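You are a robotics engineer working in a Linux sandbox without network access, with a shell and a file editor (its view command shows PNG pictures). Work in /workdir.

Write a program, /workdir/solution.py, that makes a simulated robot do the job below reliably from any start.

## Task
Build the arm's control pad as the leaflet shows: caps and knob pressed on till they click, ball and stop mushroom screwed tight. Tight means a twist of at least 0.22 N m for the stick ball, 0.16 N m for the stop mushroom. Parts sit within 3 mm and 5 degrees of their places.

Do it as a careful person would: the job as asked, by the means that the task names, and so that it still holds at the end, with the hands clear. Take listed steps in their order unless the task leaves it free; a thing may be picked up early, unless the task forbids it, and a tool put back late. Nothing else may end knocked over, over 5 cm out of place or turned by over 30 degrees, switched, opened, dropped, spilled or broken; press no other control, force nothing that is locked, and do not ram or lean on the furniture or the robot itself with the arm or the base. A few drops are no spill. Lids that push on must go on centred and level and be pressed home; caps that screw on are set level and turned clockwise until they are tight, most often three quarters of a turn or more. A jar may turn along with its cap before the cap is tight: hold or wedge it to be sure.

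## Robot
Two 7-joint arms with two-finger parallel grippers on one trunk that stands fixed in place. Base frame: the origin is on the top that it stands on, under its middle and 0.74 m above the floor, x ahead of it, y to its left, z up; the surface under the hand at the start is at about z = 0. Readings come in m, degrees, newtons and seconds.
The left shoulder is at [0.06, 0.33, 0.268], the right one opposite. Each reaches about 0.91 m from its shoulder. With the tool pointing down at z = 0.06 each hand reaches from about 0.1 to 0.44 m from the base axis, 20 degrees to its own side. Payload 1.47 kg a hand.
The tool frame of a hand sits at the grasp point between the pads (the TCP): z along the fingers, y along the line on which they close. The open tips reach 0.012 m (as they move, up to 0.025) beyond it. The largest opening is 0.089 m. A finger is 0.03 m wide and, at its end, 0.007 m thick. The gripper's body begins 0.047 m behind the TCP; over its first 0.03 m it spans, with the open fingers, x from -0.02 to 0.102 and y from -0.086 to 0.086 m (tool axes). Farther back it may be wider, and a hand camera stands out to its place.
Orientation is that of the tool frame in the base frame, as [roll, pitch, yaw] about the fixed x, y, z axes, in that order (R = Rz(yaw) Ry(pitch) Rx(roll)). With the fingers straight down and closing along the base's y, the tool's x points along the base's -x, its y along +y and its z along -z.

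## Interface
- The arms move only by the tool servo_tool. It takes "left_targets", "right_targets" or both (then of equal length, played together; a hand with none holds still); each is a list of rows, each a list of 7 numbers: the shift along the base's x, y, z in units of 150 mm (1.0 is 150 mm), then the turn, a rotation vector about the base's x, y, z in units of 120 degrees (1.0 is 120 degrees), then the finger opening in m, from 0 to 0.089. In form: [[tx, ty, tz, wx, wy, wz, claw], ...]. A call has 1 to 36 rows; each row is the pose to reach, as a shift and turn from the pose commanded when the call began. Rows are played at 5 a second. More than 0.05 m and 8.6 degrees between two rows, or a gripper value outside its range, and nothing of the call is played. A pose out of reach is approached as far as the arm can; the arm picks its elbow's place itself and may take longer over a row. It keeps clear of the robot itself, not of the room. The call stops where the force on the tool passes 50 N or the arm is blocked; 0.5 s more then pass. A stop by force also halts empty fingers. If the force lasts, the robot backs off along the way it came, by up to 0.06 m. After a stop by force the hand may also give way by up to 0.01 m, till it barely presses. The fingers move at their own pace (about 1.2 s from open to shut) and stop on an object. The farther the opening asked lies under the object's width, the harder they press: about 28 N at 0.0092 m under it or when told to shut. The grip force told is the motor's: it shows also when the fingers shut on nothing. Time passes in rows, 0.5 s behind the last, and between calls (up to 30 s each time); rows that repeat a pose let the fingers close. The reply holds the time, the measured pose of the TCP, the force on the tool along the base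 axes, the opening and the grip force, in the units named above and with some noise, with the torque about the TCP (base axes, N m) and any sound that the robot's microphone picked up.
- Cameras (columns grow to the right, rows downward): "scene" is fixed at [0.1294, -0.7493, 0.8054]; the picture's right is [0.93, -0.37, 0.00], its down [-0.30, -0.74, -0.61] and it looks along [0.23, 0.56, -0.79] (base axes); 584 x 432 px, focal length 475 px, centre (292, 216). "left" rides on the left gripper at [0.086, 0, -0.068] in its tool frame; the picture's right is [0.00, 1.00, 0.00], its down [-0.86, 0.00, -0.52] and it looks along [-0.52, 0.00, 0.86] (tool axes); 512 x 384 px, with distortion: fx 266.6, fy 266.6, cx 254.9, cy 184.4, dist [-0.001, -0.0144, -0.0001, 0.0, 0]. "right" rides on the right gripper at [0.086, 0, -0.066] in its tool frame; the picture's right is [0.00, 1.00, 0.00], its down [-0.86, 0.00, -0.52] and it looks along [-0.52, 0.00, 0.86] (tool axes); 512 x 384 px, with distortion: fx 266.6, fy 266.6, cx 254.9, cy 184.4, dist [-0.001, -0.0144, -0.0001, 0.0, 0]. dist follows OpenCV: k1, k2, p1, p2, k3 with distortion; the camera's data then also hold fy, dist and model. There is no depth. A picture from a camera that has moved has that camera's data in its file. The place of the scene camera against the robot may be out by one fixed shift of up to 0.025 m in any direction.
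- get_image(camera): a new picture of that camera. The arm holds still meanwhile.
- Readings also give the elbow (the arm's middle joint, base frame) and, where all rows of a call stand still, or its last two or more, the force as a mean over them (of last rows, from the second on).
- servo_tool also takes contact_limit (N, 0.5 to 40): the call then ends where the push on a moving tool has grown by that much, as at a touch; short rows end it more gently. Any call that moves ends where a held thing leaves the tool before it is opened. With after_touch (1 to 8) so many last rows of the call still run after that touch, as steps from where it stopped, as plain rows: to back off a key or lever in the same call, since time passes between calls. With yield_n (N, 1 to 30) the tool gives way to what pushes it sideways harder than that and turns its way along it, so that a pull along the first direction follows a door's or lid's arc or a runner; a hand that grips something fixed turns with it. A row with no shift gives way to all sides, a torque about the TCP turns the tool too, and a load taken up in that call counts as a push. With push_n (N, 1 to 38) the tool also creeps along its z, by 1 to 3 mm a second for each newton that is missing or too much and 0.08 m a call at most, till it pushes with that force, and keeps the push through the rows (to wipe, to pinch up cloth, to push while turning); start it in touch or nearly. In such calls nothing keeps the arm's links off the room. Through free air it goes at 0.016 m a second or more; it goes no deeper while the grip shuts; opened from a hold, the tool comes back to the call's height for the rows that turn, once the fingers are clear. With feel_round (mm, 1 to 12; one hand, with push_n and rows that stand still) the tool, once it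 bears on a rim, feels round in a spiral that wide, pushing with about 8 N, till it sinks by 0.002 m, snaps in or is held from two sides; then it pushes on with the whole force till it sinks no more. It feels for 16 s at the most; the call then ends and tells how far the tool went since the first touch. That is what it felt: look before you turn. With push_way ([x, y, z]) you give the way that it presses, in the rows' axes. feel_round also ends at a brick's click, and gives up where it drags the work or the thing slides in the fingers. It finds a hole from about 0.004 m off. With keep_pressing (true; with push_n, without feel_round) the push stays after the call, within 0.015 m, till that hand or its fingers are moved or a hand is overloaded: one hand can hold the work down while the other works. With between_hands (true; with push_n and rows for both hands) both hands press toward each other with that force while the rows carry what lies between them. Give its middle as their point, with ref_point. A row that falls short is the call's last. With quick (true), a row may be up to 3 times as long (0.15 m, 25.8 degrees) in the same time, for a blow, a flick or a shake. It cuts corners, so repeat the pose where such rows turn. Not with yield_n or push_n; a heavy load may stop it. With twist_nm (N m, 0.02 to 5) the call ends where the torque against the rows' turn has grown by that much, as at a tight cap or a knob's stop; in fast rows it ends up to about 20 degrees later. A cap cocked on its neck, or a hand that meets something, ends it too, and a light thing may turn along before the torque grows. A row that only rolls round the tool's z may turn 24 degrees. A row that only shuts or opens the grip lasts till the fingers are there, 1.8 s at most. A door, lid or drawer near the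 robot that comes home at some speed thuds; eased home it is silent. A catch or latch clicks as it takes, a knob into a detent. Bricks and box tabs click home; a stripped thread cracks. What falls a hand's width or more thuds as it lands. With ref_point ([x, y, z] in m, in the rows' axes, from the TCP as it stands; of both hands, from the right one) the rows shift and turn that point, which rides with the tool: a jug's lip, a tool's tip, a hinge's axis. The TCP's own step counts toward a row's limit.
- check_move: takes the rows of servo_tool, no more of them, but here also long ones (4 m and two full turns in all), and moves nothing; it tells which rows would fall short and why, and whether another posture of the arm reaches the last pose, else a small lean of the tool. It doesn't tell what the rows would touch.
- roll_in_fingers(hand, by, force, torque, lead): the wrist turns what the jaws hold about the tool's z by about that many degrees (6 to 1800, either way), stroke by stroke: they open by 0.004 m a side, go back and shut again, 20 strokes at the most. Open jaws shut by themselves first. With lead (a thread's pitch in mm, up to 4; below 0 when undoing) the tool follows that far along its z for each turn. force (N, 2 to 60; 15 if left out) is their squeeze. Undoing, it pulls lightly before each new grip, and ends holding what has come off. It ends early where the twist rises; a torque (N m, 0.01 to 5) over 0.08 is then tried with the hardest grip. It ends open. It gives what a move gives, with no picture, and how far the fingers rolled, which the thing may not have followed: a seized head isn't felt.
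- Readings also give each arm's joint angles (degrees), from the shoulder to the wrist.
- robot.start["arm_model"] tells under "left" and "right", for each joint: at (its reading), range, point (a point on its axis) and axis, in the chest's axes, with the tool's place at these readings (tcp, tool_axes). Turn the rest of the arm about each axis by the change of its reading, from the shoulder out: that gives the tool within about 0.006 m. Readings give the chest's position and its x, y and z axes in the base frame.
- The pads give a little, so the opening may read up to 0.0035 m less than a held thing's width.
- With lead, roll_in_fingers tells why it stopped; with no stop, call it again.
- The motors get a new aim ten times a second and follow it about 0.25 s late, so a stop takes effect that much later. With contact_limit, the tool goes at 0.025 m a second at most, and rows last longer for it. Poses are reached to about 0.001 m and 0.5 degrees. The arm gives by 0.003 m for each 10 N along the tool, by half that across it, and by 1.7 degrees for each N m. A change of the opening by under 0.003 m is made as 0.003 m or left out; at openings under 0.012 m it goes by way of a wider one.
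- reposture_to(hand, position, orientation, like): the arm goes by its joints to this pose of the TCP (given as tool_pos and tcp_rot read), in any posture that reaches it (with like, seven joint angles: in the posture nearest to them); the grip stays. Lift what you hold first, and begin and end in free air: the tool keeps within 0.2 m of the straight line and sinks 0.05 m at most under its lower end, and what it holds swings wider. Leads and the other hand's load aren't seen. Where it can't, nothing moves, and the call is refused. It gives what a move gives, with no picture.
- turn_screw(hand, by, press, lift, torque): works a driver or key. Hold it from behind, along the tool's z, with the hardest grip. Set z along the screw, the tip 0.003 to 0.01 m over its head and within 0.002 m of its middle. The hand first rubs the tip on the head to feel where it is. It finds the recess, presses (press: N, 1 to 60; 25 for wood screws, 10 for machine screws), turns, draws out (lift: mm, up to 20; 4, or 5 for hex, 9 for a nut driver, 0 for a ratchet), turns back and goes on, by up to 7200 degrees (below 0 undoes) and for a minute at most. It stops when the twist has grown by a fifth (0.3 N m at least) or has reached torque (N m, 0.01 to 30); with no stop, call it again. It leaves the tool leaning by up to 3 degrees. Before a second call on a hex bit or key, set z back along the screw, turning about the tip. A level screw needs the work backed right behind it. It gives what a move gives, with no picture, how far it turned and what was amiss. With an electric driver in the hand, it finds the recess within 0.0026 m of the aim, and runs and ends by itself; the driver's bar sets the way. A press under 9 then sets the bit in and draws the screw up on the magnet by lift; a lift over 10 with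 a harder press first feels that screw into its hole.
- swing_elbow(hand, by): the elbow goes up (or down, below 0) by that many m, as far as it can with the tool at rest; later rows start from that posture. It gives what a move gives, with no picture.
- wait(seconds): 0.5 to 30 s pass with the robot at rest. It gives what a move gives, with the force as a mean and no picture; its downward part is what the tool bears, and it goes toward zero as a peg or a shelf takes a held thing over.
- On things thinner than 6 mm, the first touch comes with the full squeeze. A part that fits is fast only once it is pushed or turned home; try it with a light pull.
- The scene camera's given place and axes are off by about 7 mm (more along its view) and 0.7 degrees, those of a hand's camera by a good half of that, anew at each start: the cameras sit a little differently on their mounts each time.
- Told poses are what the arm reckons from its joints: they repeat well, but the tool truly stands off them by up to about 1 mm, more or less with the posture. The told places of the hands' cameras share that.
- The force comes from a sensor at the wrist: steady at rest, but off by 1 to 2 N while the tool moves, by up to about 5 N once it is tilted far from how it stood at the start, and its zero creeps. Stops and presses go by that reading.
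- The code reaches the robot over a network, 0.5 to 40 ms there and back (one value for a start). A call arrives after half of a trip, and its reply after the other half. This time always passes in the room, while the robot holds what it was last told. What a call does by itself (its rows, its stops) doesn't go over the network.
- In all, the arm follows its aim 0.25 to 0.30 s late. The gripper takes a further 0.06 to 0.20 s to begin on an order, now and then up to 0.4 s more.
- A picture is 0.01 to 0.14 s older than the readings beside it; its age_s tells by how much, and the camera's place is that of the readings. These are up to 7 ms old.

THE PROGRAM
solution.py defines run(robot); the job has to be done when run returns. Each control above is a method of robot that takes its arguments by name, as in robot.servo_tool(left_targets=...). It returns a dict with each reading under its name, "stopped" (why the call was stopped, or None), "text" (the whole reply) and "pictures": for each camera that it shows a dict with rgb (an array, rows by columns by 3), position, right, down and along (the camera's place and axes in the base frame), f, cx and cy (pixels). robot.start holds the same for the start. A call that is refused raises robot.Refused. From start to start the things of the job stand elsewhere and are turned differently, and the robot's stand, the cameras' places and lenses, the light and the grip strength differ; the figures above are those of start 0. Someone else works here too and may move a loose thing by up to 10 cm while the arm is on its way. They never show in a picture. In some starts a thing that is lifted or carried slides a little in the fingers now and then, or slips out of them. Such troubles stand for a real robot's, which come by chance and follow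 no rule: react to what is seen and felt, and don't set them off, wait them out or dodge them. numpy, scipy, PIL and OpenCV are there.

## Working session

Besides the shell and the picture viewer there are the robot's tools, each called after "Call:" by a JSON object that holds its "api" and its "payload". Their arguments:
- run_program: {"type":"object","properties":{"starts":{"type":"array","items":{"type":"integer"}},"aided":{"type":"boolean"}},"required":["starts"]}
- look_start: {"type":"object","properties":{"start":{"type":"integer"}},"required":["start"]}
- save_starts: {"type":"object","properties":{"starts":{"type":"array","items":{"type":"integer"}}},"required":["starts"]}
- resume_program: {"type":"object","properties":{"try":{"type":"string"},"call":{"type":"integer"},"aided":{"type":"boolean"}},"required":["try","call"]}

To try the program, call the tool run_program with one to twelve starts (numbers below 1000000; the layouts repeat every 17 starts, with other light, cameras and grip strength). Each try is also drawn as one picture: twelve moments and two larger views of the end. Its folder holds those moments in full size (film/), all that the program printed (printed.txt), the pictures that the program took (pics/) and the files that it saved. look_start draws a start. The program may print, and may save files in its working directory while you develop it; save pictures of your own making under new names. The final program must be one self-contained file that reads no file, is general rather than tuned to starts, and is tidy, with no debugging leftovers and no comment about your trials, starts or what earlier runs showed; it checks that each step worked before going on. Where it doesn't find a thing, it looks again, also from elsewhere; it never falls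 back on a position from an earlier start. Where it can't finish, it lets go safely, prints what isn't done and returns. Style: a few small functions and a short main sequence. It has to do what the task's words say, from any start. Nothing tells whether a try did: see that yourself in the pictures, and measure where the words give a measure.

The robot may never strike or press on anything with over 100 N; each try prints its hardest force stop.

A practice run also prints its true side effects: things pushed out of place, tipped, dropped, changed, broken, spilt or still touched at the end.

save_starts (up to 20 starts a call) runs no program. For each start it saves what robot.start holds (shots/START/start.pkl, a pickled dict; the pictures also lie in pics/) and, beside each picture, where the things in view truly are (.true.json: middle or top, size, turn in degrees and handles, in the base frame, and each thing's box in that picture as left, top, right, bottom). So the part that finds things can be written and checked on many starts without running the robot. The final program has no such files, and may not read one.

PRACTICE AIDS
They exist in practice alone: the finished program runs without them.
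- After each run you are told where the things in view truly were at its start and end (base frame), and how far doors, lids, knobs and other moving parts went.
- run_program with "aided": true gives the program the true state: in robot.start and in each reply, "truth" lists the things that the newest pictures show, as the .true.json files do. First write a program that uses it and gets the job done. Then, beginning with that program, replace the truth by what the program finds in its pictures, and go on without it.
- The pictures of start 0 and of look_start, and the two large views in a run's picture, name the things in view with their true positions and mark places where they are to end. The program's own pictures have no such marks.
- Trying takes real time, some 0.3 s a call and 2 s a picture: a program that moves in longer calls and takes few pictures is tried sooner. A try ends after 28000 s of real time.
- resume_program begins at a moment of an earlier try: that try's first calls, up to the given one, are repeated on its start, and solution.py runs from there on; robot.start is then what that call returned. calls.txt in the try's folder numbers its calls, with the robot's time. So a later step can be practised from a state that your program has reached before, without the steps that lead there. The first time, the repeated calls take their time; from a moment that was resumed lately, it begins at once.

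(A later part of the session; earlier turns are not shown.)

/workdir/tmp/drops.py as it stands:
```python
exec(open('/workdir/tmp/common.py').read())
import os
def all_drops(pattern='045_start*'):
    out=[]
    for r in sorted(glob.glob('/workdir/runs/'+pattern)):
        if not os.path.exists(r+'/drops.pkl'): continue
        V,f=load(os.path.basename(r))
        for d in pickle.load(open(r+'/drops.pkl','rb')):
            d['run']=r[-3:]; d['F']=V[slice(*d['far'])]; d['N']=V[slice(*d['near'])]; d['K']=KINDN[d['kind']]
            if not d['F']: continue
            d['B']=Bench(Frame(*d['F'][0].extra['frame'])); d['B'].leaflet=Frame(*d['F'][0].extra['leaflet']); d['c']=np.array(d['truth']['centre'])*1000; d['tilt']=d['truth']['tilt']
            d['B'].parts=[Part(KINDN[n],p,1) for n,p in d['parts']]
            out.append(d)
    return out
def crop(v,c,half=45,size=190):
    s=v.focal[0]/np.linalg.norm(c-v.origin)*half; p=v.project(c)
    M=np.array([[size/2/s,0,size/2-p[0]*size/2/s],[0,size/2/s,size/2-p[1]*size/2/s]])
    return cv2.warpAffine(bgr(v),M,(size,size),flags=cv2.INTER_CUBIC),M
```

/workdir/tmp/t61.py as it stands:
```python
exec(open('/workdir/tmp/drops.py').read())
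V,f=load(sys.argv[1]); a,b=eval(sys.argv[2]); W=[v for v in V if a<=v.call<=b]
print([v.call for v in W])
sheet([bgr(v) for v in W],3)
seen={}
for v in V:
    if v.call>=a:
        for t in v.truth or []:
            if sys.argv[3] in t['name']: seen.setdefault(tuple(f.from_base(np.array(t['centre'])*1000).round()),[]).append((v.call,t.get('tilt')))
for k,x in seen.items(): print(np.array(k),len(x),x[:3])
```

View /workdir/tmp/a.png

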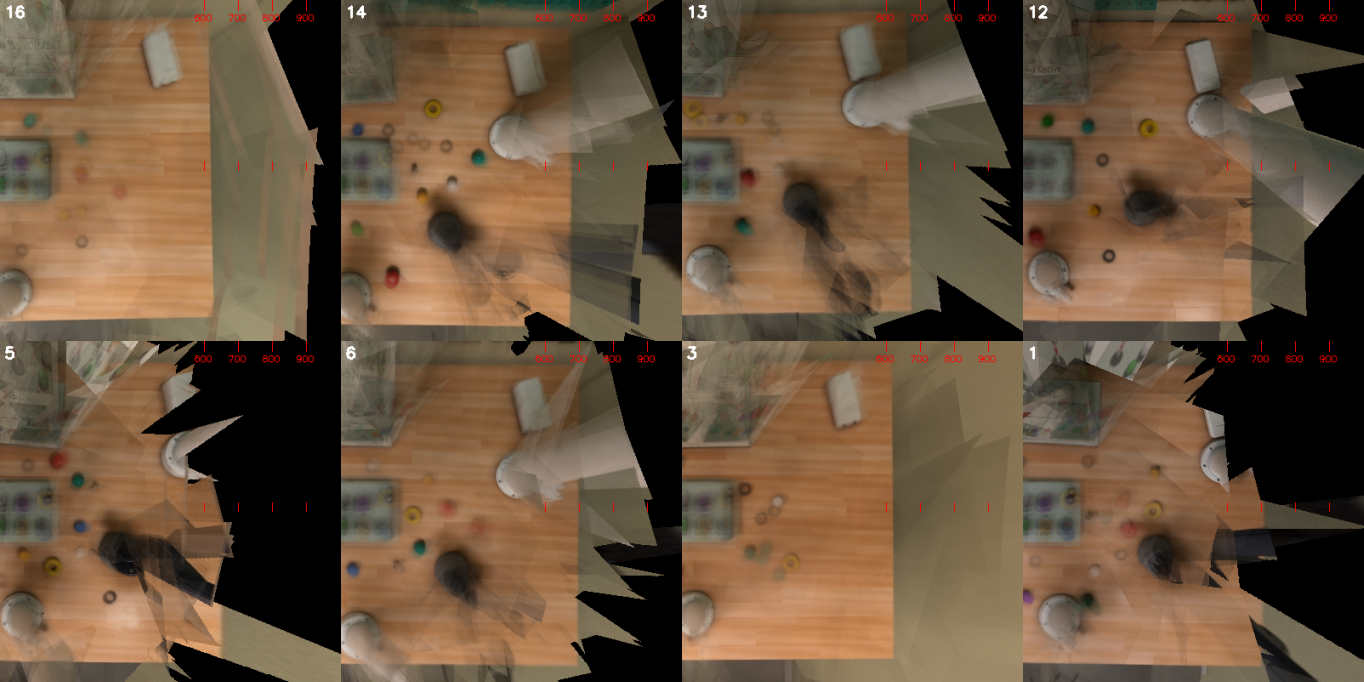

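```bash
cd /workdir; export OMP_NUM_THREADS=1; grep -h "stopped (" runs/0[2345]*/trace.txt | grep -v "^PRINT" | sed 's/.*stopped (/(/' | cut -c1-50 | sort | uniq -c | sort -rn | head; grep -E "SET|^12[1-9] |^13[0-2] |PRINT" runs/051_start808/trace.txt | sed -n 1,24p | cut -c1-200; python3 tmp/t61.py 051_start808 "(123,129)" ring | head -12
```

```text
     12 (): the arm was blocked (upper arm on something ou
      7 (left hand): the held thing left the tool; the com
      1 (right hand): the held thing left the tool; the co
   SET ring upright 10 lean 10 [-236. -122.    0.]
PRINT DROP ring way
PRINT Trying again: the ring is no longer in the fingers.
PRINT fit 1.1  [-31  18  46] t15 true 23 e2
   SET ring upright 15 lean 15 [-206.   -3.    0.]
PRINT fit 1.8  [-207   -4    6] t0 true 0 e1
121 231 r take_any/hover/approach T [-235.8 -121.6  140.4] f [-0.3  0.6  0.1] tz 0.01 g 88.7 tilt 0.1  
122 233 r take_any/hover/grip T [-235.7 -121.4  140.4] f [-0.1  0.4 -0.1] tz 0.01 g 55.5 tilt 0.1  right joints allow a turn about the tool's z of: [170.0, -170.0]
123 LOOK 36 take_any/take/seen_again
124 235 r fetch/take_any/take T [-235.7 -121.8   62.5] f [-0.2  0.1 -0.1] tz 0.01 g 55.5 tilt 0.3  right joints allow a turn about the tool's z of: [170.0, -180.0]
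125 LOOK 37 take_any/take/seen_again
126 238 r fetch/take_any/take T [-237.4 -121.    34. ] f [-0.3  0.6  0.8] tz 0.0 g 55.5 tilt 0.2 contact=5 row 9 (): touch by as much as was asked; the commanded pose now lies o right joints allow a t
PRINT Trying again: the fingers did not get down beside the ring.
127 240 r recover/lift T [-236.  -121.4  140. ] f [-0.3  0.4 -0.1] tz 0.0 g 55.5 tilt 0.2  right joints allow a turn about the tool's z of: [170.0, -170.0]
128 241 r take_any/hover/approach T [-236.1 -121.3  139.8] f [-0.1  0.5 -0.3] tz 0.0 g 55.5 tilt 0.2  
129 LOOK 38 take_any/take/seen_again
130 243 r fetch/take_any/take T [-236.2 -121.4   62.8] f [-0.   0.5 -0.2] tz 0.01 g 55.5 tilt 0.4  right joints allow a turn about the tool's z of: [160.0, -190.0]
131 LOOK 39 take_any/take/seen_again
132 246 r fetch/take_any/take T [-236.  -122.2   27.7] f [-0.3  0.2  0.2] tz 0.0 g 55.5 tilt 0.4 contact=5  right joints allow a turn about the tool's z of: [210.0, -230.0]
   SET ring upright -20 lean -20 [-237.  -68.    0.]
   SET green cap upright 10 lean 10 [-213. -184.    0.]
PRINT DROP green cap post
PRINT Trying again: the green cap is no longer in the fingers.
PRINT fit 2.5  [24  0 46] t180 true 180 e0
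[123, 125, 129]
[  88. -178.    6.] 13 [(123, 0), (125, 0), (129, 0)]
[-236. -122.    6.] 4 [(123, 0), (125, 0), (129, 0)]
[-224. -153.    6.] 4 [(123, 0), (125, 0), (129, 0)]
[ 0. 20. 42.] 40 [(123, 0), (125, 0), (129, 0)]
[-207.   -4.    6.] 8 [(123, 0), (125, 0), (129, 0)]
[ 49.  21. 119.] 1 [(136, 0)]
[-218. -154.    6.] 20 [(136, 0), (148, 0), (151, 0)]
[50. 20. 42.] 35 [(148, 0), (151, 0), (153, 0)]
[  1. -38. 119.] 1 [(158, 1)]
[  0. -38.  42.] 40 [(172, 0), (175, 0), (178, 0)]
[-253.  -33.  116.] 1 [(186, 0)]
```

View /workdir/tmp/a.png

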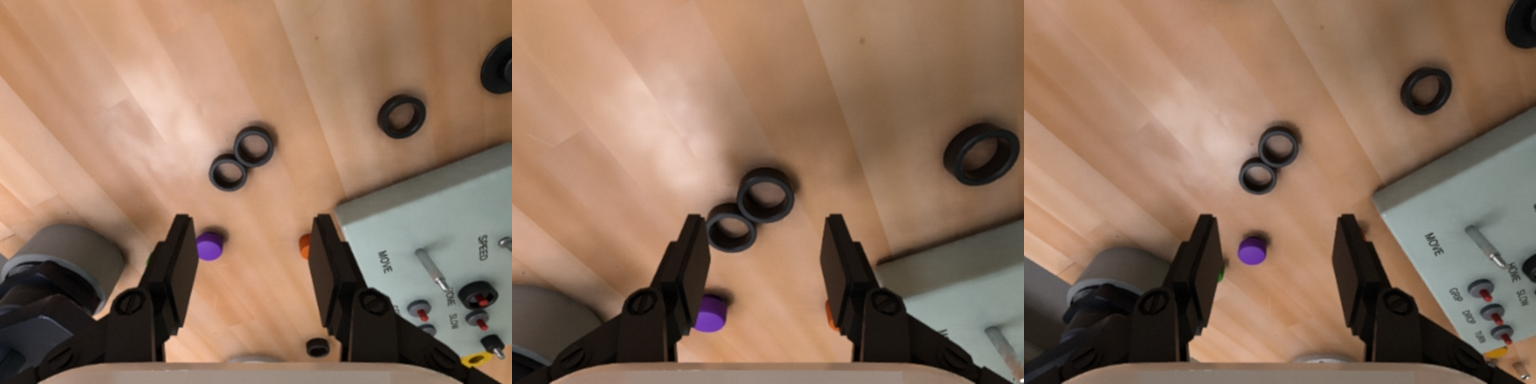

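```bash
cd /workdir; ls; ls src; wc -l src/*; cat build.sh; cat devopt.py | head -50
```

```text
build.sh
dev.py
devopt.py
e.py
lib0.py
lib1.py
pics
runs
sh.sh
shots
solution.py
src
start0
tmp
tr.sh
a_head.py
a_kinds.py
b_view.py
c_labels.py
d_arm.py
e_room.py
f_parts.py
g_find.py
h_pick.py
i_place.py
j_fallen.py
k_retrieve.py
z_main.py
   82 src/a_head.py
   50 src/a_kinds.py
   64 src/b_view.py
   98 src/c_labels.py
  161 src/d_arm.py
  196 src/e_room.py
  246 src/f_parts.py
   95 src/g_find.py
  210 src/h_pick.py
  126 src/i_place.py
  118 src/j_fallen.py
  122 src/k_retrieve.py
   65 src/z_main.py
 1633 total
#!/bin/bash
cd /workdir; cat src/*.py > solution.py; [ "$1" = final ] || cat dev.py devopt.py >> solution.py; python3 -m pyflakes solution.py 2>/dev/null; python3 -c "import solution"; wc -l solution.py
TRUE_NAME = {"ring": "button ring", "knob": "speed knob", "collar": "stop collar", "mushroom": "stop mushroom", "dust disc": "dust disc", "sleeve": "stick sleeve", "ball": "stick ball"}
CHANCE = lambda kind: 0.25 if kind is RING else 0.35 if kind in CAPS.values() else 0.6
def drop_it(arm, bench, kind, post, rng):
    mode = rng.random(); target = bench.post(post, TRAVEL); held = arm.held; origin = arm.at
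    if mode < 0.65:
        way = np.r_[origin[:2] - target[:2], 0]; d = np.linalg.norm(way); way /= d
        for far in (min(d, rng.uniform(120, 330)), 120, 80):
            S = target + far * way
            if np.linalg.norm(S[:2] - arm.base) > 210 and travel(arm, bench, arm.pose_at(S, 180)): break
        else: _go(arm, bench, post)
        step = rng.uniform(30, 75); path = arm.line(target, step=step); path += path[-1:] * 2
        rows = arm.rows(path); key = list(rows)[0]; k = rng.integers(0, max(1, len(path) - 3))
        for r in rows[key][k:]: r[6] = (kind.width + 12) / 1000
        arm.held = None; arm.note(arm.robot.servo_tool(**rows, quick=True)); arm.sync(); arm.opening = kind.width + 12
    else:
        check_hold(arm, _go(arm, bench, post))
        if mode > 0.8: arm.shift((bench.post(post, kind.rim + rng.uniform(9, 40)) - foot_of(arm)))
        arm.shift(np.r_[rng.normal(0, 1.5, 2), 0])
        let_go(arm, 12); lift(arm)
    print("DROP", kind.name, "way" if mode < 0.65 else "post")
    arm.held = held; arm.grip(kind.width - 15)
_go, _fc, _sd, _sg, _sc = go_over, fit_closely, set_down, stray_grips, scan
def go_over(arm, bench, post):
    STATE["limit"] = 3200
    if arm.held and STATE.get("dropped") != STATE["step"]:
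        STATE["dropped"] = STATE["step"]
        rng = STATE.setdefault("rng", np.random.default_rng(int(arm.robot.start["pictures"]["left"]["rgb"].astype(np.int64).sum())))
        if rng.random() < CHANCE(arm.held.kind): drop_it(arm, bench, arm.held.kind, post, rng)
    return _go(arm, bench, post)
def fit_closely(views, bench, kind, centre):
    f = _fc(views, bench, kind, centre); name = TRUE_NAME.get(kind.name, "button cap")
    ts = [t for e in LOG[-len(views):] for t in e["truth"] or [] if t["name"] == name]
    t = min(ts, key=lambda t: np.linalg.norm(np.array(t["centre"]) * 1000 - f.middle), default=None)
    e = t and np.linalg.norm(np.array(t['centre']) * 1000 - f.middle)
    (print if kind is bench.stray[0] else T)(f"fit {f.score:.1f}", "" if kind is bench.stray[0] else "RIVAL " + kind.name, bench.frame.from_base(f.middle).round().astype(int), f"t{f.tilt}", *((f"true {t['tilt']} e{e:.0f}",) if t and e < 20 else ()))
    return f
def scan(views, bench, kind, spot):
    F = _sc(views, bench, kind, spot)
    T("   SCAN", bench.frame.from_base(spot).round(), len(views), [bench.frame.from_base(f).round().tolist() for f in F])
    return F
def stray_grips(arm, bench, fallen):
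    for g in _sg(arm, bench, fallen):
        T("   GRIP", arm.side, g[0], "roll", round(g[1].roll), "upright", round(g[2].lean), "foot", g[2].foot); yield g
def set_down(arm, bench):
    held = arm.held; out = _sd(arm, bench); T("   SET", held.kind.name, "upright", round(held.lean), "lean", round(arm.pose().lean), bench.frame.from_base([*out[1], 0]).round()); return out
_lb = looks_bare
def looks_bare(arm, bench, spot):
    r = _lb(arm, bench, spot)
    if not r: print("not bare", bench.frame.from_base(spot).round())
    return r
```

```bash
cd /workdir; cat src/a_head.py src/a_kinds.py src/b_view.py src/d_arm.py
```

```text
"""Builds the arm's control pad: rings, caps, knob, collar, mushroom, disc, sleeve and ball.

The arm nearer to the console reads its printed labels to locate it and to calibrate its camera. Then,
step by step, it looks for the part, takes it, checks it in the fingers, slips it onto its post, presses
or screws it home and looks at the result. The other arm brings over what the first cannot reach.

Lengths are in millimetres and angles in degrees. Places on the console are given as (u, v):
u to the right and v away from a reader of its labels, from the middle of its top.
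"""
from collections import namedtuple
from contextlib import suppress
from functools import lru_cache
from itertools import accumulate, cycle, islice, pairwise, product

import cv2
import numpy as np
from numpy.lib.stride_tricks import sliding_window_view
from scipy.ndimage import gaussian_filter1d
from scipy.optimize import least_squares
from scipy.spatial.distance import cdist
from scipy.spatial.transform import Rotation

UP = np.array([0.0, 0.0, 1.0])
WIDE = 89.0  # the largest opening of the fingers
TRAVEL = 140.0  # the height at which a hand carries a part
FOLDED, STRETCHED = 175.5, 16.0  # the angles of the elbow and of the wrist beyond which an arm may get stuck

# The robot: where its arms stand, its feet as (x, y, radius, height) and its mast as balls (x, y, z, radius).
BASES = {"left": np.array([60.0, 330.0]), "right": np.array([60.0, -330.0])}
ROBOT_PILLARS = [(0, 0, 48, 110), (45, 0, 32, 120), (-50, 0, 35, 130),
                 *((x + dx, y, radius, height) for x, y in BASES.values()
                   for dx, radius, height in ((0, 64, 14), (0, 48, 310), (-70, 28, 60)))]
MAST = np.array([*((-0.27 * (z - 120), 0, z, 26) for z in range(120, 721, 30)), (-120, 0, 800, 110)])

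# The console: half its length and width, the height of its top, its posts (with the radii and heights
# that they take up with all their parts and bare) and its printed labels.
HALF, TOP = np.array([145.0, 80.0]), 36.0
POSTS = {"HOME": (0, 21), "SLOW": (50, 21), "GRIP": (0, -37), "DROP": (50, -37), "TURN": (100, -37),
         "SPEED": (-62, 51), "STOP": (112, 35), "MOVE": (-85, -23)}
FULL = dict.fromkeys(POSTS, (17, 66)) | {"SPEED": (11, 61), "STOP": (24, 78), "MOVE": (21, 102)}
BARE = dict.fromkeys(POSTS, [(12, 42), (7, 52)]) | {"SPEED": [(7, 51)], "STOP": [(11.5, 48), (7, 60)],
                                                    "MOVE": [(7, 80)]}
LABELS = {"HOME": (0, -3), "SLOW": (50, -3), "GRIP": (0, -61), "DROP": (50, -61), "TURN": (100, -61),
          "SPEED": (-62, 32), "MOVE": (-85, -55)}
LABEL_HALF = np.array([20.0, 5.5])
LETTER_WIDTHS = {"I": 3.06, "LT": 6.72, "EPSV": 7.34, "DHNRU": 7.94, "GO": 8.56, "M": 9.16, "W": 10.38}


class Trouble(Exception):
    """A step did not work and may be tried again."""


class Hopeless(Exception):
    """The job cannot be finished."""


def unit(angle):
    return np.array([np.cos(np.radians(angle)), np.sin(np.radians(angle))])


def bearing(vector):
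    return np.degrees(np.arctan2(vector[1], vector[0]))


def turn_z(angle):
    return Rotation.from_euler("z", angle, degrees=True).as_matrix()


def grid(half, step):
    """Points (u, v, 0) of a rectangle round the origin, as rows by columns by 3."""
    u, v = np.meshgrid(*(np.arange(-round(h / step), round(h / step) + 1) * step for h in half))
    return np.dstack([u, v, 0 * u])


class Frame(namedtuple("Frame", "x y yaw")):
    """Where the console or the leaflet stands."""

    def to_base(self, points):
        return np.asarray(points) @ turn_z(self.yaw).T + [self.x, self.y, 0]

    def from_base(self, points):
        return (np.asarray(points) - [self.x, self.y, 0]) @ turn_z(self.yaw)


class Kind(namedtuple("Kind", "name colour profile bore width tips rim seat home")):
    """A sort of part: its outside and its through hole as (radius, height) corners;
    its width and the height of the fingertips where it is gripped; and the height of its underside
    where it meets its post, where it rests by its weight and where it is home."""

    @property
    def radius(self):
        return max(radius for radius, _ in self.profile)

    @property
    def height(self):
        return self.profile[-1][1]

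    @property
    def corners(self):
        return (self.profile[0][0], 0), *self.profile


def cap(name, colour):
    return Kind(f"{name} cap", colour, ((10.6, 0), (14.7, 6.8), (14.7, 16.9), (12, 20)), (),
                width=30, tips=9, rim=52, seat=47, home=45)


WOOD, GREY, BLACK = (160, 122, 88), (135, 148, 144), (44, 40, 37)
RING = Kind("ring", BLACK, ((16.8, 0.2), (17, 10.7), (15.7, 12)), ((12.5, 0.4), (12.3, 10.4)),
            width=34, tips=2, rim=41.5, seat=36, home=36)
CAPS = {"HOME": cap("white", (180, 178, 175)), "SLOW": cap("purple", (97, 46, 139)),
        "GRIP": cap("green", (37, 114, 31)), "DROP": cap("amber", (155, 104, 15)), "TURN": cap("blue", (29, 71, 128))}
KNOB = Kind("knob", (180, 90, 35), ((11, 0.2), (11, 17.5), (8.6, 20)), (),
            width=22, tips=5, rim=51, seat=42, home=40)
COLLAR = Kind("collar", (171, 134, 25), ((23.6, 0.8), (23.7, 10.6), (22.6, 12.5)), ((11.5, 11.5), (11.5, 11.6)),
              width=47, tips=2, rim=48, seat=36, home=36)
MUSHROOM = Kind("mushroom", (133, 26, 19), ((11.4, 0), (19.9, 11.4), (20, 20.3), (16.5, 23.9), (9, 26), (0, 27)), (),
                width=40, tips=12, rim=60, seat=53, home=49.5)
DISC = Kind("dust disc", BLACK, ((20.8, 0), (21, 2.3), (10.2, 12)), (),
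            width=21, tips=3, rim=70, seat=36, home=36)
SLEEVE = Kind("sleeve", WOOD, ((7.6, 20.5), (7, 22)), ((5.25, 20.3), (6, 21.8)),
              width=15.5, tips=8, rim=70, seat=48, home=48)
SPHERE = tuple((17.1 * np.cos(angle), 15 + 17.1 * np.sin(angle)) for angle in np.linspace(-1.05, 1.57, 20))
BALL = Kind("ball", (26, 101, 89), SPHERE, (),
            width=34.5, tips=7, rim=80, seat=72.5, home=69)

# The leaflet's steps, as the part and the post that it goes on.
STEPS = [*((RING, post) for post in CAPS), *((kind, post) for post, kind in CAPS.items()), (KNOB, "SPEED"),
         (COLLAR, "STOP"), (MUSHROOM, "STOP"), (DISC, "MOVE"), (SLEEVE, "MOVE"), (BALL, "MOVE")]
KINDS = list(dict.fromkeys(kind for kind, _ in STEPS))
COLOURS = [*dict.fromkeys(kind.colour for kind in KINDS), GREY]
THREADS = {MUSHROOM: (1.25, 0.16), BALL: (1.0, 0.22)}  # the pitch, and the twist in N m that counts as tight


# ---------------------------------------------------------------- pictures

class View:
    """A picture and the place of its camera. A hand's view also knows the tool's pose."""

    def __init__(self, picture, tool=None, tool_axes=None, gap=None):
        self.rgb = picture["rgb"].astype(np.float32)
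        self.focal = np.array([picture["f"], picture.get("fy", picture["f"])])
        self.centre = np.array([picture["cx"], picture["cy"]])
        self.dist = picture.get("dist", np.zeros(5))
        self.told_axes = Rotation.from_matrix(np.array([picture[k] for k in ("right", "down", "along")]).T).as_matrix()
        self.origin, self.axes = np.array(picture["position"]) * 1000, self.told_axes
        self.tool, self.tool_axes, self.gap = tool, tool_axes, gap

    def mounted(self, mount):
        """Places the camera by its mount: a shift from the tool and a small turn, in its own axes."""
        self.origin = self.tool + self.told_axes @ mount[:3]
        self.axes = self.told_axes @ Rotation.from_rotvec(mount[3:], degrees=True).as_matrix()
        return self

    def project(self, points):
        local = (np.asarray(points) - self.origin) @ self.axes
        depth = np.maximum(local[..., 2], 1e-3)
        x, y = local[..., 0] / depth, local[..., 1] / depth
        r2 = np.minimum(x * x + y * y, 2.5)
        k1, k2, p1, p2, k3 = self.dist
        gain = 1 + r2 * (k1 + r2 * (k2 + r2 * k3)) + 2 * (p1 * y + p2 * x)
        return np.stack([x * gain + p2 * r2, y * gain + p1 * r2], -1) * self.focal + self.centre

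    def inside(self, pixels, margin=1):
        return ((pixels >= margin) & (pixels <= np.array(self.rgb.shape[1::-1]) - 1 - margin)).all(-1)

    def sample(self, pixels, image=None):
        pixels = np.clip(pixels, -1e4, 1e4).astype(np.float32)
        return cv2.remap(self.rgb if image is None else image, pixels[..., 0], pixels[..., 1], cv2.INTER_LINEAR)


def warmth(rgb):
    """High on the wooden table, near zero on grey things."""
    return (rgb[..., 0] - rgb[..., 2]) / (rgb.sum(-1) + 20)


def guess_consoles(view, step=5.0, count=4):
    """Likely places of the console in a wide view: a grey rectangle with table all round it."""
    middle = np.array([350.0, 0.0, TOP - 10])
    box = (np.abs(grid(HALF + 30, step)[..., :2]) <= HALF).all(-1)
    kernel = np.where(box, 1 / box.sum(), -1 / (~box).sum())
    found = []
    for yaw in range(-180, 1, 4):
        points = grid((520, 520), step) @ turn_z(yaw).T + middle
        pixels = view.project(points)
        seen, rgb = view.inside(pixels), view.sample(pixels)
        warm = warmth(rgb)
        grey = np.clip(2 - 3 * warm / np.percentile(warm[seen], 70), 0, 1)
        score = cv2.filter2D(np.where(seen, grey, 0.5), -1, kernel) * (np.linalg.norm(points - middle, axis=-1) < 380)
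        best = np.unravel_index(score.argmax(), score.shape)
        found.append((score[best], Frame(*points[best][:2], yaw)))
    frames = []
    for _, frame in sorted(found, reverse=True):
        if all(np.hypot(frame.x - f.x, frame.y - f.y) > 50 or abs(frame.yaw - f.yaw) > 15 for f in frames):
            frames.append(frame)
    return frames[:count]


# ---------------------------------------------------------------- moving an arm

class Pose(namedtuple("Pose", "radius azimuth height roll lean")):
    """A tool pose as seen from the arm's base. At roll 0 the camera looks outward. At lean 0 the fingers
    point down; above 0 they point the way that the camera looks."""

    def cartesian(self, base, back=0.0):
        """The tool's point and axes, drawn back along the fingers by so much."""
        axes = Rotation.from_euler("ZY", [self.azimuth + self.roll, 180 - self.lean], degrees=True).as_matrix()
        return np.r_[base + self.radius * unit(self.azimuth), self.height] - back * axes[:, 2], axes


def tip_reach(gap):
    """How far the fingertips stand out beyond the TCP at this opening."""
    return np.interp(gap, [0, 15, 30, 40, 48, 56, 70, 89], [24.5, 25.4, 25.2, 24.5, 23.5, 22.2, 18.9, 12.3])


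class Chain:
    """The joints of an arm, from the shoulder to the wrist."""

    def __init__(self, start, side):
        model = start["arm_model"][side]
        self.rest, self.axes, self.limits = (np.array(model[key]) for key in ("at", "axis", "range"))
        self.points = (np.vstack([model["point"], model["tcp"]]) + start["chest position"]) * 1000
        self.tool_axes, self.sense = np.transpose(model["tool_axes"]), np.sign(self.axes[:, 2])

    def forward(self, joints):
        """At these angles: the points of the joints and, last, of the tool; the joints' axes; the tool's axes."""
        turns = Rotation.from_rotvec(self.axes * (joints - self.rest)[:, None], degrees=True).as_matrix()
        turns = np.array(list(accumulate(turns, np.matmul)))
        steps = np.einsum("kij,kj->ki", turns, np.diff(self.points, axis=0))
        points = np.cumsum([self.points[0], *steps], axis=0)
        return points, np.einsum("kij,kj->ki", turns, self.axes), turns[-1] @ self.tool_axes

    def solve(self, pose, swivel=0):
        """The angles for a pose with the wrist bent and the elbow up, swung aside by the swivel, or None."""
        def errors(joints):
            points, _, reached = self.forward(joints)
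            return np.r_[points[-1] - point, 200 * (reached - axes).ravel(), joints[2] - swivel]

        point, axes = pose.cartesian(self.points[0, :2])
        guess = [self.sense[0] * pose.azimuth, -20, swivel, 130, 0, 70, self.sense[6] * (pose.roll - 180)]
        fit = least_squares(errors, guess, method="lm", x_scale=1.0, xtol=1e-4, max_nfev=200)
        allowed = (self.limits[:, 0] + 1 < fit.x) & (fit.x < self.limits[:, 1] - 1) & (abs(fit.x - guess) < 110)
        return fit.x if fit.cost < 0.1 and allowed.all() and fit.x[5] > STRETCHED else None

    def links(self, joints):
        """Balls, as x, y, z and radius, that hold the upper arm and the forearm."""
        points, axes, _ = self.forward(joints)
        shoulder, upper, elbow, wrist = points[1:5]
        knuckle = wrist + (elbow - wrist) @ axes[4] * axes[4]
        middles = np.vstack([np.linspace(shoulder, upper, 5), elbow, np.linspace(knuckle, wrist, 6)])
        sides = np.linspace(50, 35, len(middles))[:, None] * axes[3]
        return np.c_[np.vstack([middles + sides, middles - sides]), np.full(2 * len(middles), 60)]


class Arm:
    """One arm. It keeps the pose last commanded (aim, aim_axes), the last readings, the part that it holds,
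    and whether that part has clicked and how far it has been rolled."""

    def __init__(self, robot, side):
        self.robot, self.side, self.base = robot, side, BASES[side]
        self.chain, self.other = Chain(robot.start, side), None
        self.opening, self.held, self.clicked, self.rolled = WIDE, None, False, 0
        self.note(robot.start)
        self.sync()
        first = View(robot.start["pictures"][side])
        self.mount = np.r_[(first.origin - self.at) @ first.axes, 0, 0, 0]

    def note(self, reply):
        def reading(name):
            return np.array(reply[f"{self.side}_{name}"], float)

        self.at = reading("tool_pos") * 1000
        self.axes = Rotation.from_euler("xyz", reading("tcp_rot"), degrees=True).as_matrix()
        self.force, self.torque = reading("wrist_force"), reading("ft_torque")
        self.gap, self.squeeze = reading("finger_gap") * 1000, reading("finger_force")
        self.joints, self.stopped = reading("joint angles"), reply["stopped"]
        self.clicked |= "snap" in reply["text"] or "click" in reply["text"]
        self.rolled += reply.get("fingers rolled", 0)

    def sync(self):
        """Counts further moves from where the tool reads."""
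        self.aim, self.aim_axes = self.at, self.axes

    def pose_at(self, point, roll, lean=0.0):
        outward = point[:2] - self.base
        return Pose(np.linalg.norm(outward), bearing(outward), point[2], roll, lean)

    def pose(self):
        """The pose last commanded, with the roll counted as the wrist is wound."""
        roll = bearing(self.aim_axes[:, 1]) - 90 - bearing(self.aim[:2] - self.base)
        by_wrist = 180 + self.chain.sense[6] * self.joints[6]
        lean = bearing(-self.aim_axes[2, ::-2])
        return self.pose_at(self.aim, by_wrist + (roll - by_wrist + 180) % 360 - 180, lean)

    def rows(self, path):
        """The targets of servo_tool for (point, axes) rows."""
        rows, last = [], np.zeros(3)
        for point, axes in path:
            turn = Rotation.from_matrix(axes @ self.aim_axes.T).as_rotvec(degrees=True)
            if np.linalg.norm(turn - last) > 180:
                turn *= 1 - 360 / max(np.linalg.norm(turn), 1)
            rows.append([*(point - self.aim) / 150, *turn / 120, self.opening / 1000])
            last = turn
        return {f"{self.side}_targets": rows}

    def check_held(self):
        if self.held and self.gap < self.held.gap - 5:
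            raise Trouble(f"the {self.held.kind.name} is no longer in the fingers")

    def play(self, path, **options):
        """Plays (point, axes) rows. Tells whether the tool got to the last of them."""
        path = path if options else path + path[-1:]
        for first in range(0, len(path), 36):
            rows = path[first:first + 36]
            self.note(self.robot.servo_tool(**self.rows(rows), **options))
            self.aim, self.aim_axes = np.array(rows[-1][0], float), rows[-1][1]
            self.check_held()
            turned = Rotation.from_matrix(self.axes @ self.aim_axes.T).magnitude() > 0.05
            if self.stopped or turned or "push_n" in options or np.linalg.norm(self.at - self.aim) > 12:
                self.sync()
                return False
        return True

    def line(self, point, axes=None, step=45.0):
        turn = Rotation.from_matrix((self.aim_axes if axes is None else axes) @ self.aim_axes.T).as_rotvec()
        count = int(max(np.linalg.norm(point - self.aim) / step, np.degrees(np.linalg.norm(turn)) / 8)) + 1
        return [(self.aim + (point - self.aim) * share, Rotation.from_rotvec(turn * share).as_matrix() @ self.aim_axes)
                for share in np.arange(1, count + 1) / count]

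    def move(self, point, axes=None, step=45.0, **options):
        return self.play(self.line(point, axes, step), **options)

    def shift(self, way, step=45.0, **options):
        return self.move(self.aim + way, step=step, **options)

    def hold(self, rows=1, **options):
        return self.play([(self.aim, self.aim_axes)] * rows, **options)

    def grip(self, opening):
        self.opening = float(np.clip(opening, 0, WIDE))
        if abs(self.gap - self.opening) > 1:
            self.hold()

    def swing(self, joints, point, axes):
        """Goes by the joints to a pose of the tool."""
        angles = Rotation.from_matrix(axes).as_euler("xyz", degrees=True)
        self.note(self.robot.reposture_to(hand=self.side, position=list(point / 1000), orientation=list(angles),
                                          like=list(joints)))
        self.sync()
        self.check_held()
        if self.stopped:
            raise Trouble(f"the {self.side} arm was stopped on its way ({self.stopped})")

    def look(self):
        self.sync()
        picture = self.robot.get_image(camera=self.side)["pictures"][self.side]
        return View(picture, self.at, self.axes, self.gap).mounted(self.mount)
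```

```bash
cd /workdir; cat src/e_room.py src/g_find.py src/z_main.py
```

```text
# ---------------------------------------------------------------- keeping clear

def finger_points(opening):
    """Corners of both fingers, in the tool's axes."""
    corners = ((0, 0), (0, 7), (18, 11), (32, 11), (45, 17), (58, 28), (70, 42), (70, 0))
    return np.array([(x, side * (opening / 2 + out), tip_reach(opening) - back)
                     for x in (-15, 0, 15) for side in (-1, 1) for back, out in corners])


@lru_cache(None)
def hand_points(opening):
    """Points on the outside of the fingers, the gripper and its camera, in the tool's axes."""
    camera = [(x, y, z) for x in (60, 80, 102) for y in (-24, 0, 24) for z in (-47, -90)]
    body = [(*unit(angle) * radii, z) for angle in range(0, 360, 20)
            for z, radii in ((-47, (20, 50)), (-77, (38, 80)), (-120, (70, 60)), (-200, (70, 50)), (-290, (50, 50)))]
    return np.vstack([finger_points(opening), camera, body])


def swept(path, opening):
    """The hand's points along (point, axes) rows."""
    return np.vstack([point + hand_points(opening) @ axes.T for point, axes in path])


def distance(points, pillars):
    """The least distance of the points from upright cylinders."""
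    x, y, radius, height = np.transpose(pillars)
    return np.maximum(np.hypot(points[:, :1] - x, points[:, 1:2] - y) - radius, points[:, 2:] - height).min()


def spacing(points, balls):
    """The least distance of the points from balls."""
    return (cdist(points, balls[:, :3]) - balls[:, 3]).min()


class Bench:
    """What is known of the table."""

    def __init__(self, frame):
        self.frame, self.leaflet = frame, Frame(*frame.to_base([0, 180, 0])[:2], frame.yaw)
        self.done, self.parts = [], []  # the steps that are done, and the loose parts that stand upright
        self.unseen, self.doubted = [], []  # spots still to be looked at, and places where a part was not to be had
        self.blocked = []  # grips that failed, with their places
        self.stray, self.lost = None, []  # the kind and last place of a part that may have fallen, and kinds not found

    def wanted(self):
        return [kind for kind, _ in STEPS[len(self.done):]]

    def misses(self, kind):
        return sum(part.kind is kind for part in self.parts) < self.wanted().count(kind)

    def near_base(self):
        return min(BASES.values(), key=lambda base: np.linalg.norm(base - self.frame[:2]))

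    def spots(self, room):
        """Points on the table round the console, nearest first, that have this much room."""
        points = self.frame.to_base(grid((480, 330), 30.0).reshape(-1, 3))
        free = [point for point in points if min(self.clearance(point), distance(point[None], ROBOT_PILLARS)) >= room]
        return sorted(free, key=lambda point: np.linalg.norm(point[:2] - self.frame[:2]))

    def doubt(self, part):
        """Marks the table round a part as the next to be looked at. The second time, the part counts as stray."""
        if any(np.linalg.norm(place - part.place) < 20 for place in self.doubted):
            self.stray = part.kind, part.place
        near = [spot for spot in self.spots(15) if np.linalg.norm(spot[:2] - part.place) < 130]
        self.unseen = sorted(near, key=lambda spot: np.linalg.norm(spot[:2] - part.place)) + self.unseen
        self.doubted.append(part.place)

    def forget(self, part):
        self.parts = [other for other in self.parts if np.linalg.norm(other.place - part.place) > 12]

    def was_blocked(self, part, grip):
        return any(np.linalg.norm(place - part.place) < 10 and np.allclose(failed[:3], grip[:3], atol=2)
                   for place, failed in self.blocked)

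    def floor(self, points):
        """The height of the table or of the console's top under the points."""
        return TOP * (abs(self.frame.from_base(points)[..., :2]) < HALF).all(-1)

    def post(self, name, height=0.0):
        return self.frame.to_base([*POSTS[name], height])

    def posts(self):
        """The posts with all that goes on them, as x, y, radius and height."""
        return [(*self.post(name)[:2], *FULL[name]) for name in POSTS]

    def fittings(self):
        """The bare posts and the parts fitted so far, as x, y, radius and height, each with its colour."""
        bare = {(*self.post(name)[:2], radius, height): BLACK if radius > 10 else GREY
                for name in POSTS for radius, height in BARE[name]}
        return bare | {(*self.post(name)[:2], kind.radius, kind.home + kind.height): kind.colour
                       for kind, name in self.done}

    def loose(self, but=None):
        """The loose parts but for the one at a place, as x, y, radius and height, each with its colour."""
        return {(*part.place, part.kind.radius, part.kind.height): part.kind.colour for part in self.parts
                if but is None or np.linalg.norm(part.place - but) > 12}

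    def clearance(self, points, but=None, posts=None):
        """How far the points stay from all that stands on the table, and from the walls."""
        points = np.reshape(points, (-1, 3))
        u, v, z = self.frame.from_base(points).T
        console = np.max([abs(u) - HALF[0], abs(v) - HALF[1], z - TOP], axis=0)
        along, behind, _ = self.leaflet.from_base(points).T
        leaflet = np.max([abs(along) - 235, 0.59 * z - 0.81 * (behind + 4), z - 270], axis=0)
        shelf = np.max([u + 150, 310 - v, 380 - z], axis=0)
        pillars = [*(posts or self.posts()), *self.loose(but)]
        return min(console.min(), leaflet.min(), shelf.min(), 385 - v.max(), distance(points, pillars))


def room(arm, bench, postures, with_hand=True):
    """How far the arm stays from the room and from the rest of the robot in these postures."""
    other_hand = [(*arm.other.at - back * arm.other.axes[:, 2], 100) for back in (60, 140, 220)]
    balls = np.vstack([MAST, arm.other.chain.links(arm.other.joints), other_hand])
    links = np.vstack([arm.chain.links(joints) for joints in postures])
    least = min(bench.clearance(links[:, :3]), spacing(links[:, :3], balls)) - links[0, 3]
    if not with_hand or least < -10:
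        return least
    hand = swept([(points[-1], axes) for points, _, axes in map(arm.chain.forward, postures)], round(arm.gap))
    return min(least, bench.clearance(hand), distance(hand, ROBOT_PILLARS), spacing(hand, balls))


def between(stops, step):
    """The postures from the first stop through the others, with no joint turning by more than the step."""
    weights = np.array([1, 1, 1, 1, 1, 1, 0.25])
    legs = [np.linspace(last, first, int(max(abs(last - first) * weights) / step) + 1, endpoint=False)[::-1]
            for first, last in pairwise(stops) if max(abs(last - first)) > 0.01]
    return np.vstack(legs or stops[-1:])


def postures(arm, bench, goal, *further):
    """Joint angles with room at the goal, from which the further poses are in reach; the plainest first."""
    for swivel in (0, 30, -30, 55, -55):
        ends = [arm.chain.solve(pose, swivel) for pose in (goal, *further)]
        if any(joints is None for joints in ends) or ends[0][3] > FOLDED:
            continue
        if min(room(arm, bench, ends[:1]), room(arm, bench, ends, with_hand=False)) > 3:
            yield ends[0]


def waypoints(arm, goal):
    """Postures by which a way may lead: over its ends, drawn in toward the base, and then anywhere between."""
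    ends, chance = (arm.pose(), goal), np.random.default_rng(0)
    for height, pose in product((230, 330, 420), ends):
        yield arm.chain.solve(pose._replace(height=height)) if height > pose.height else None
    for radius, height, pose in product((300, 200), (TRAVEL, 230, 330), ends):
        yield arm.chain.solve(Pose(radius, pose.azimuth, height, 180, 0))
    first, last = sorted(pose.azimuth for pose in ends)
    for _ in range(100):
        pose = Pose(*chance.uniform((130, first - 15, 110, 90, -25), (400, last + 15, 500, 270, 25)))
        yield arm.chain.solve(pose, chance.uniform(-70, 70))


def route(arm, bench, goal, posture):
    """Postures at which to stop on a clear way to the goal, or None. Ways grow from both ends till two meet."""
    def extended(ways, joints):
        ways = sorted((way + [joints] for way in ways), key=lambda way: len(between(way, 3)))
        return next((way for way in ways[:4] if room(arm, bench, between(way[-2:], 3)) >= least), None)

    least = min(14, room(arm, bench, [arm.joints]), room(arm, bench, [posture])) - 2
    outward, inward = [[arm.joints]], [[posture]]
    if way := extended(outward, posture):
        return between(way, 55)
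    for joints in waypoints(arm, goal):
        if joints is not None and room(arm, bench, [joints]) >= least:
            there, back = extended(outward, joints), extended(inward, joints)
            if there and back:
                return between(there + back[-2::-1], 55)
            outward += [there] if there else []
            inward += [back] if back else []
    return None


def travel(arm, bench, goal, *further):
    """Goes to the goal if there is a way, and tells whether there is."""
    for posture in islice(postures(arm, bench, goal, *further), 2):
        if (stops := route(arm, bench, goal, posture)) is not None:
            try:
                for joints in stops[:-1]:
                    points, _, axes = arm.chain.forward(joints)
                    arm.swing(joints, points[-1], axes)
                arm.swing(posture, *goal.cartesian(arm.base))
                return True
            except arm.robot.Refused:
                if arm.aim[2] < 200:
                    arm.shift(30 * UP)
    return False


def park(arm, bench):
    """Takes the hand high up, clear of the table and of the other arm."""
    ahead = bearing(bench.frame[:2] - arm.base)
    goals = (Pose(330, ahead + turn, 900, 180, -100) for turn in (0, -30, 30))
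    if arm.at[2] < 700 and not any(travel(arm, bench, goal) for goal in goals):
        raise Trouble(f"the {arm.side} arm cannot make way")


# ---------------------------------------------------------------- finding the console

def viewing(arm, target, height, roll, lean=0):
    """The pose at this height, roll and lean in which the camera has the target before the fingers."""
    heading, (behind, above, _) = bearing(target[:2] - arm.base) + roll, turn_z(-lean) @ [86, 68, 0]
    ahead = np.tan(np.radians(21.8 + lean)) * (height + above - target[2])
    return arm.pose_at(np.r_[target[:2] + unit(heading) * (behind - ahead), height], roll, lean)


def look_at(arm, bench, target, stances):
    """A view of a point from the first height, roll and lean that the arm can take, or None."""
    park(arm.other, bench)
    arm.grip(WIDE)
    goals = (viewing(arm, target, *stance) for stance in stances)
    there = any(travel(arm, bench, goal._replace(radius=np.clip(goal.radius, 195, 620))) for goal in goals)
    return arm.look() if there else None


def find_console(robot, arms):
    """The arm nearer to the console, and the bench with the console's rough place."""
    for roll in (180, 110, 250):
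        for guess in guess_consoles(View(robot.get_image(camera="scene")["pictures"]["scene"])):
            bench = Bench(guess)
            arm = next(arm for arm in arms if arm.base is bench.near_base())
            with suppress(Trouble):
                park(arm.other, bench)
                if travel(arm, bench, viewing(arm, guess.to_base([0, 0, TOP]), 260, roll)):
                    bench.frame = locate_console(arm.look(), guess, least=3)
                    if bench.frame:
                        return arm, bench
    raise Hopeless("the console is not in sight")


def find_leaflet(views, frame, step=2.0):
    """The middle of the leaflet's foot: a straight edge behind the console at which the wood ends."""
    kernel = -np.sign(grid((212, 10), step)[..., 1])
    masks, found = [1 - own_fingers(view) for view in views], []
    for yaw in frame.yaw + np.arange(-12, 12.1, 1.0):
        points = Frame(*frame.to_base([0, 205, 0])[:2], yaw).to_base(grid((330, 70), step))
        total, count = np.zeros((2, *points.shape[:2]))
        for view, mask in zip(views, masks):
            pixels = view.project(points)
            seen = view.inside(pixels) * view.sample(pixels, mask)
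            total, count = total + seen * warmth(view.sample(pixels)), count + seen
        warm = (total + 0.01 * total.sum() / count.sum()) / (count + 0.01)
        warm = np.clip(warm, *np.percentile(warm, [20, 75]))
        score, shift = summit(cv2.matchTemplate(np.float32(warm), np.float32(kernel), cv2.TM_CCORR))
        found.append((score, Frame(*Frame(*points.mean((0, 1))[:2], yaw).to_base([*shift * step, 0])[:2], yaw)))
    return max(found)[1]


def calibrate(arm, bench):
    """Looks at the console from all round to learn how the hand's camera really sits."""
    views = []
    for roll, heights in zip((45, 135, 225, 315), cycle([(220, 130), (130, 220)])):
        for height in heights:
            if travel(arm, bench, viewing(arm, bench.frame.to_base([0, -15, TOP]), height, roll)):
                views.append(arm.look())
    bench.frame, arm.mount = fit_mount(views, bench.frame, arm.mount)
    bench.leaflet = find_leaflet([view.mounted(arm.mount) for view in views], bench.frame)
    bench.unseen = bench.spots(15)
    for view in views:
        see_parts(view, bench)


def survey(robot, arms):
    """The arm that works on the console, and the bench with all that it has seen."""
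    for _ in range(4):
        arm, bench = find_console(robot, arms)
        with suppress(Trouble):
            calibrate(arm, bench)
            return arm, bench
    raise Hopeless("the console's place cannot be measured")


def search(main, bench, kind):
    """A part of this kind that was seen, looking where no picture has shown the table yet if there is none."""
    for arm in (main, main.other) * 2:
        tried = []
        while not (parts := [part for part in bench.parts if part.kind is kind]):
            spots = [spot for spot in bench.unseen if np.linalg.norm(spot[:2] - arm.base) < 700
                     and all(np.linalg.norm(spot - done) > 80 for done in tried)]
            if not spots:
                break
            tried.append(spots[0])
            if view := look_at(arm, bench, spots[0], product([220], (180, 100, 260))):
                see_parts(view, bench)
        if parts:
            return parts[0]
        if arm is not main:
            bench.unseen = bench.spots(15)
    bench.stray = kind, bench.frame[:2]
    raise (Hopeless if kind in bench.lost else Trouble)(f"no {kind.name} stands on the table")


# ---------------------------------------------------------------- the job

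def recover(arm, bench):
    """Lifts the hand clear and stands what it still holds on the table. Notes where its part may be now."""
    arm.sync()
    if arm.held and arm.gap < arm.held.gap - 5:
        bench.stray, arm.held = (arm.held.kind, arm.at[:2]), None
    lift(arm)
    if arm.held:
        bench.stray = set_down(arm, bench)


def do_step(arm, bench, kind, post):
    """Brings a part onto its post and makes it fast. A part that has stayed on the post is taken up there."""
    at_post = False
    for _ in range(12):
        try:
            for each in (arm, arm.other):
                recover(each, bench)
            if at_post := at_post and sits_on(arm, bench, kind, post):
                grip_on_post(arm, bench, kind, post)
            else:
                retrieve(arm, bench)
                fetch(arm, bench, kind)
            if not at_post or comes_free(arm):
                at_post, arm.clicked, arm.rolled, bench.stray = True, False, 0, (kind, bench.post(post)[:2])
                check_hold(arm, go_over(arm, bench, post))
                slip_on(arm, bench, post)
            if fasten(arm) and sits_on(arm, bench, kind, post):
                bench.done, bench.stray = [*bench.done, (kind, post)], None
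                return
            raise Trouble(f"the {kind.name} is not home yet")
        except (Trouble, arm.robot.Refused) as trouble:
            print(f"Trying again: {trouble}.")
    raise Hopeless(f"the {kind.name} does not get home on the {post} post")


def stand_clear(arm, bench):
    """Lets go of what the hand still holds, without dropping it, and takes the hand out of the way."""
    with suppress(Trouble, arm.robot.Refused):
        recover(arm, bench)
    with suppress(Trouble, arm.robot.Refused):
        if arm.held:
            arm.shift(-arm.aim[2] * UP, step=4, contact_limit=4)
            let_go(arm, 16)
        if arm.aim[2] < 200:
            arm.shift((200 - arm.aim[2]) * UP)
        park(arm, bench)


def run(robot):
    arms, bench = [Arm(robot, side) for side in BASES], None
    arms[0].other, arms[1].other = arms[::-1]
    try:
        arm, bench = survey(robot, arms)
        for kind, post in STEPS:
            do_step(arm, bench, kind, post)
        print("The control pad is built.")
    except (Hopeless, robot.Refused) as reason:
        left = STEPS[len(bench.done) if bench else 0:]
        print(f"Stopped: {reason}. Not done:", ", ".join(f"{kind.name} on {post}" for kind, post in left))
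    for arm in arms if bench else ():
        stand_clear(arm, bench)
```

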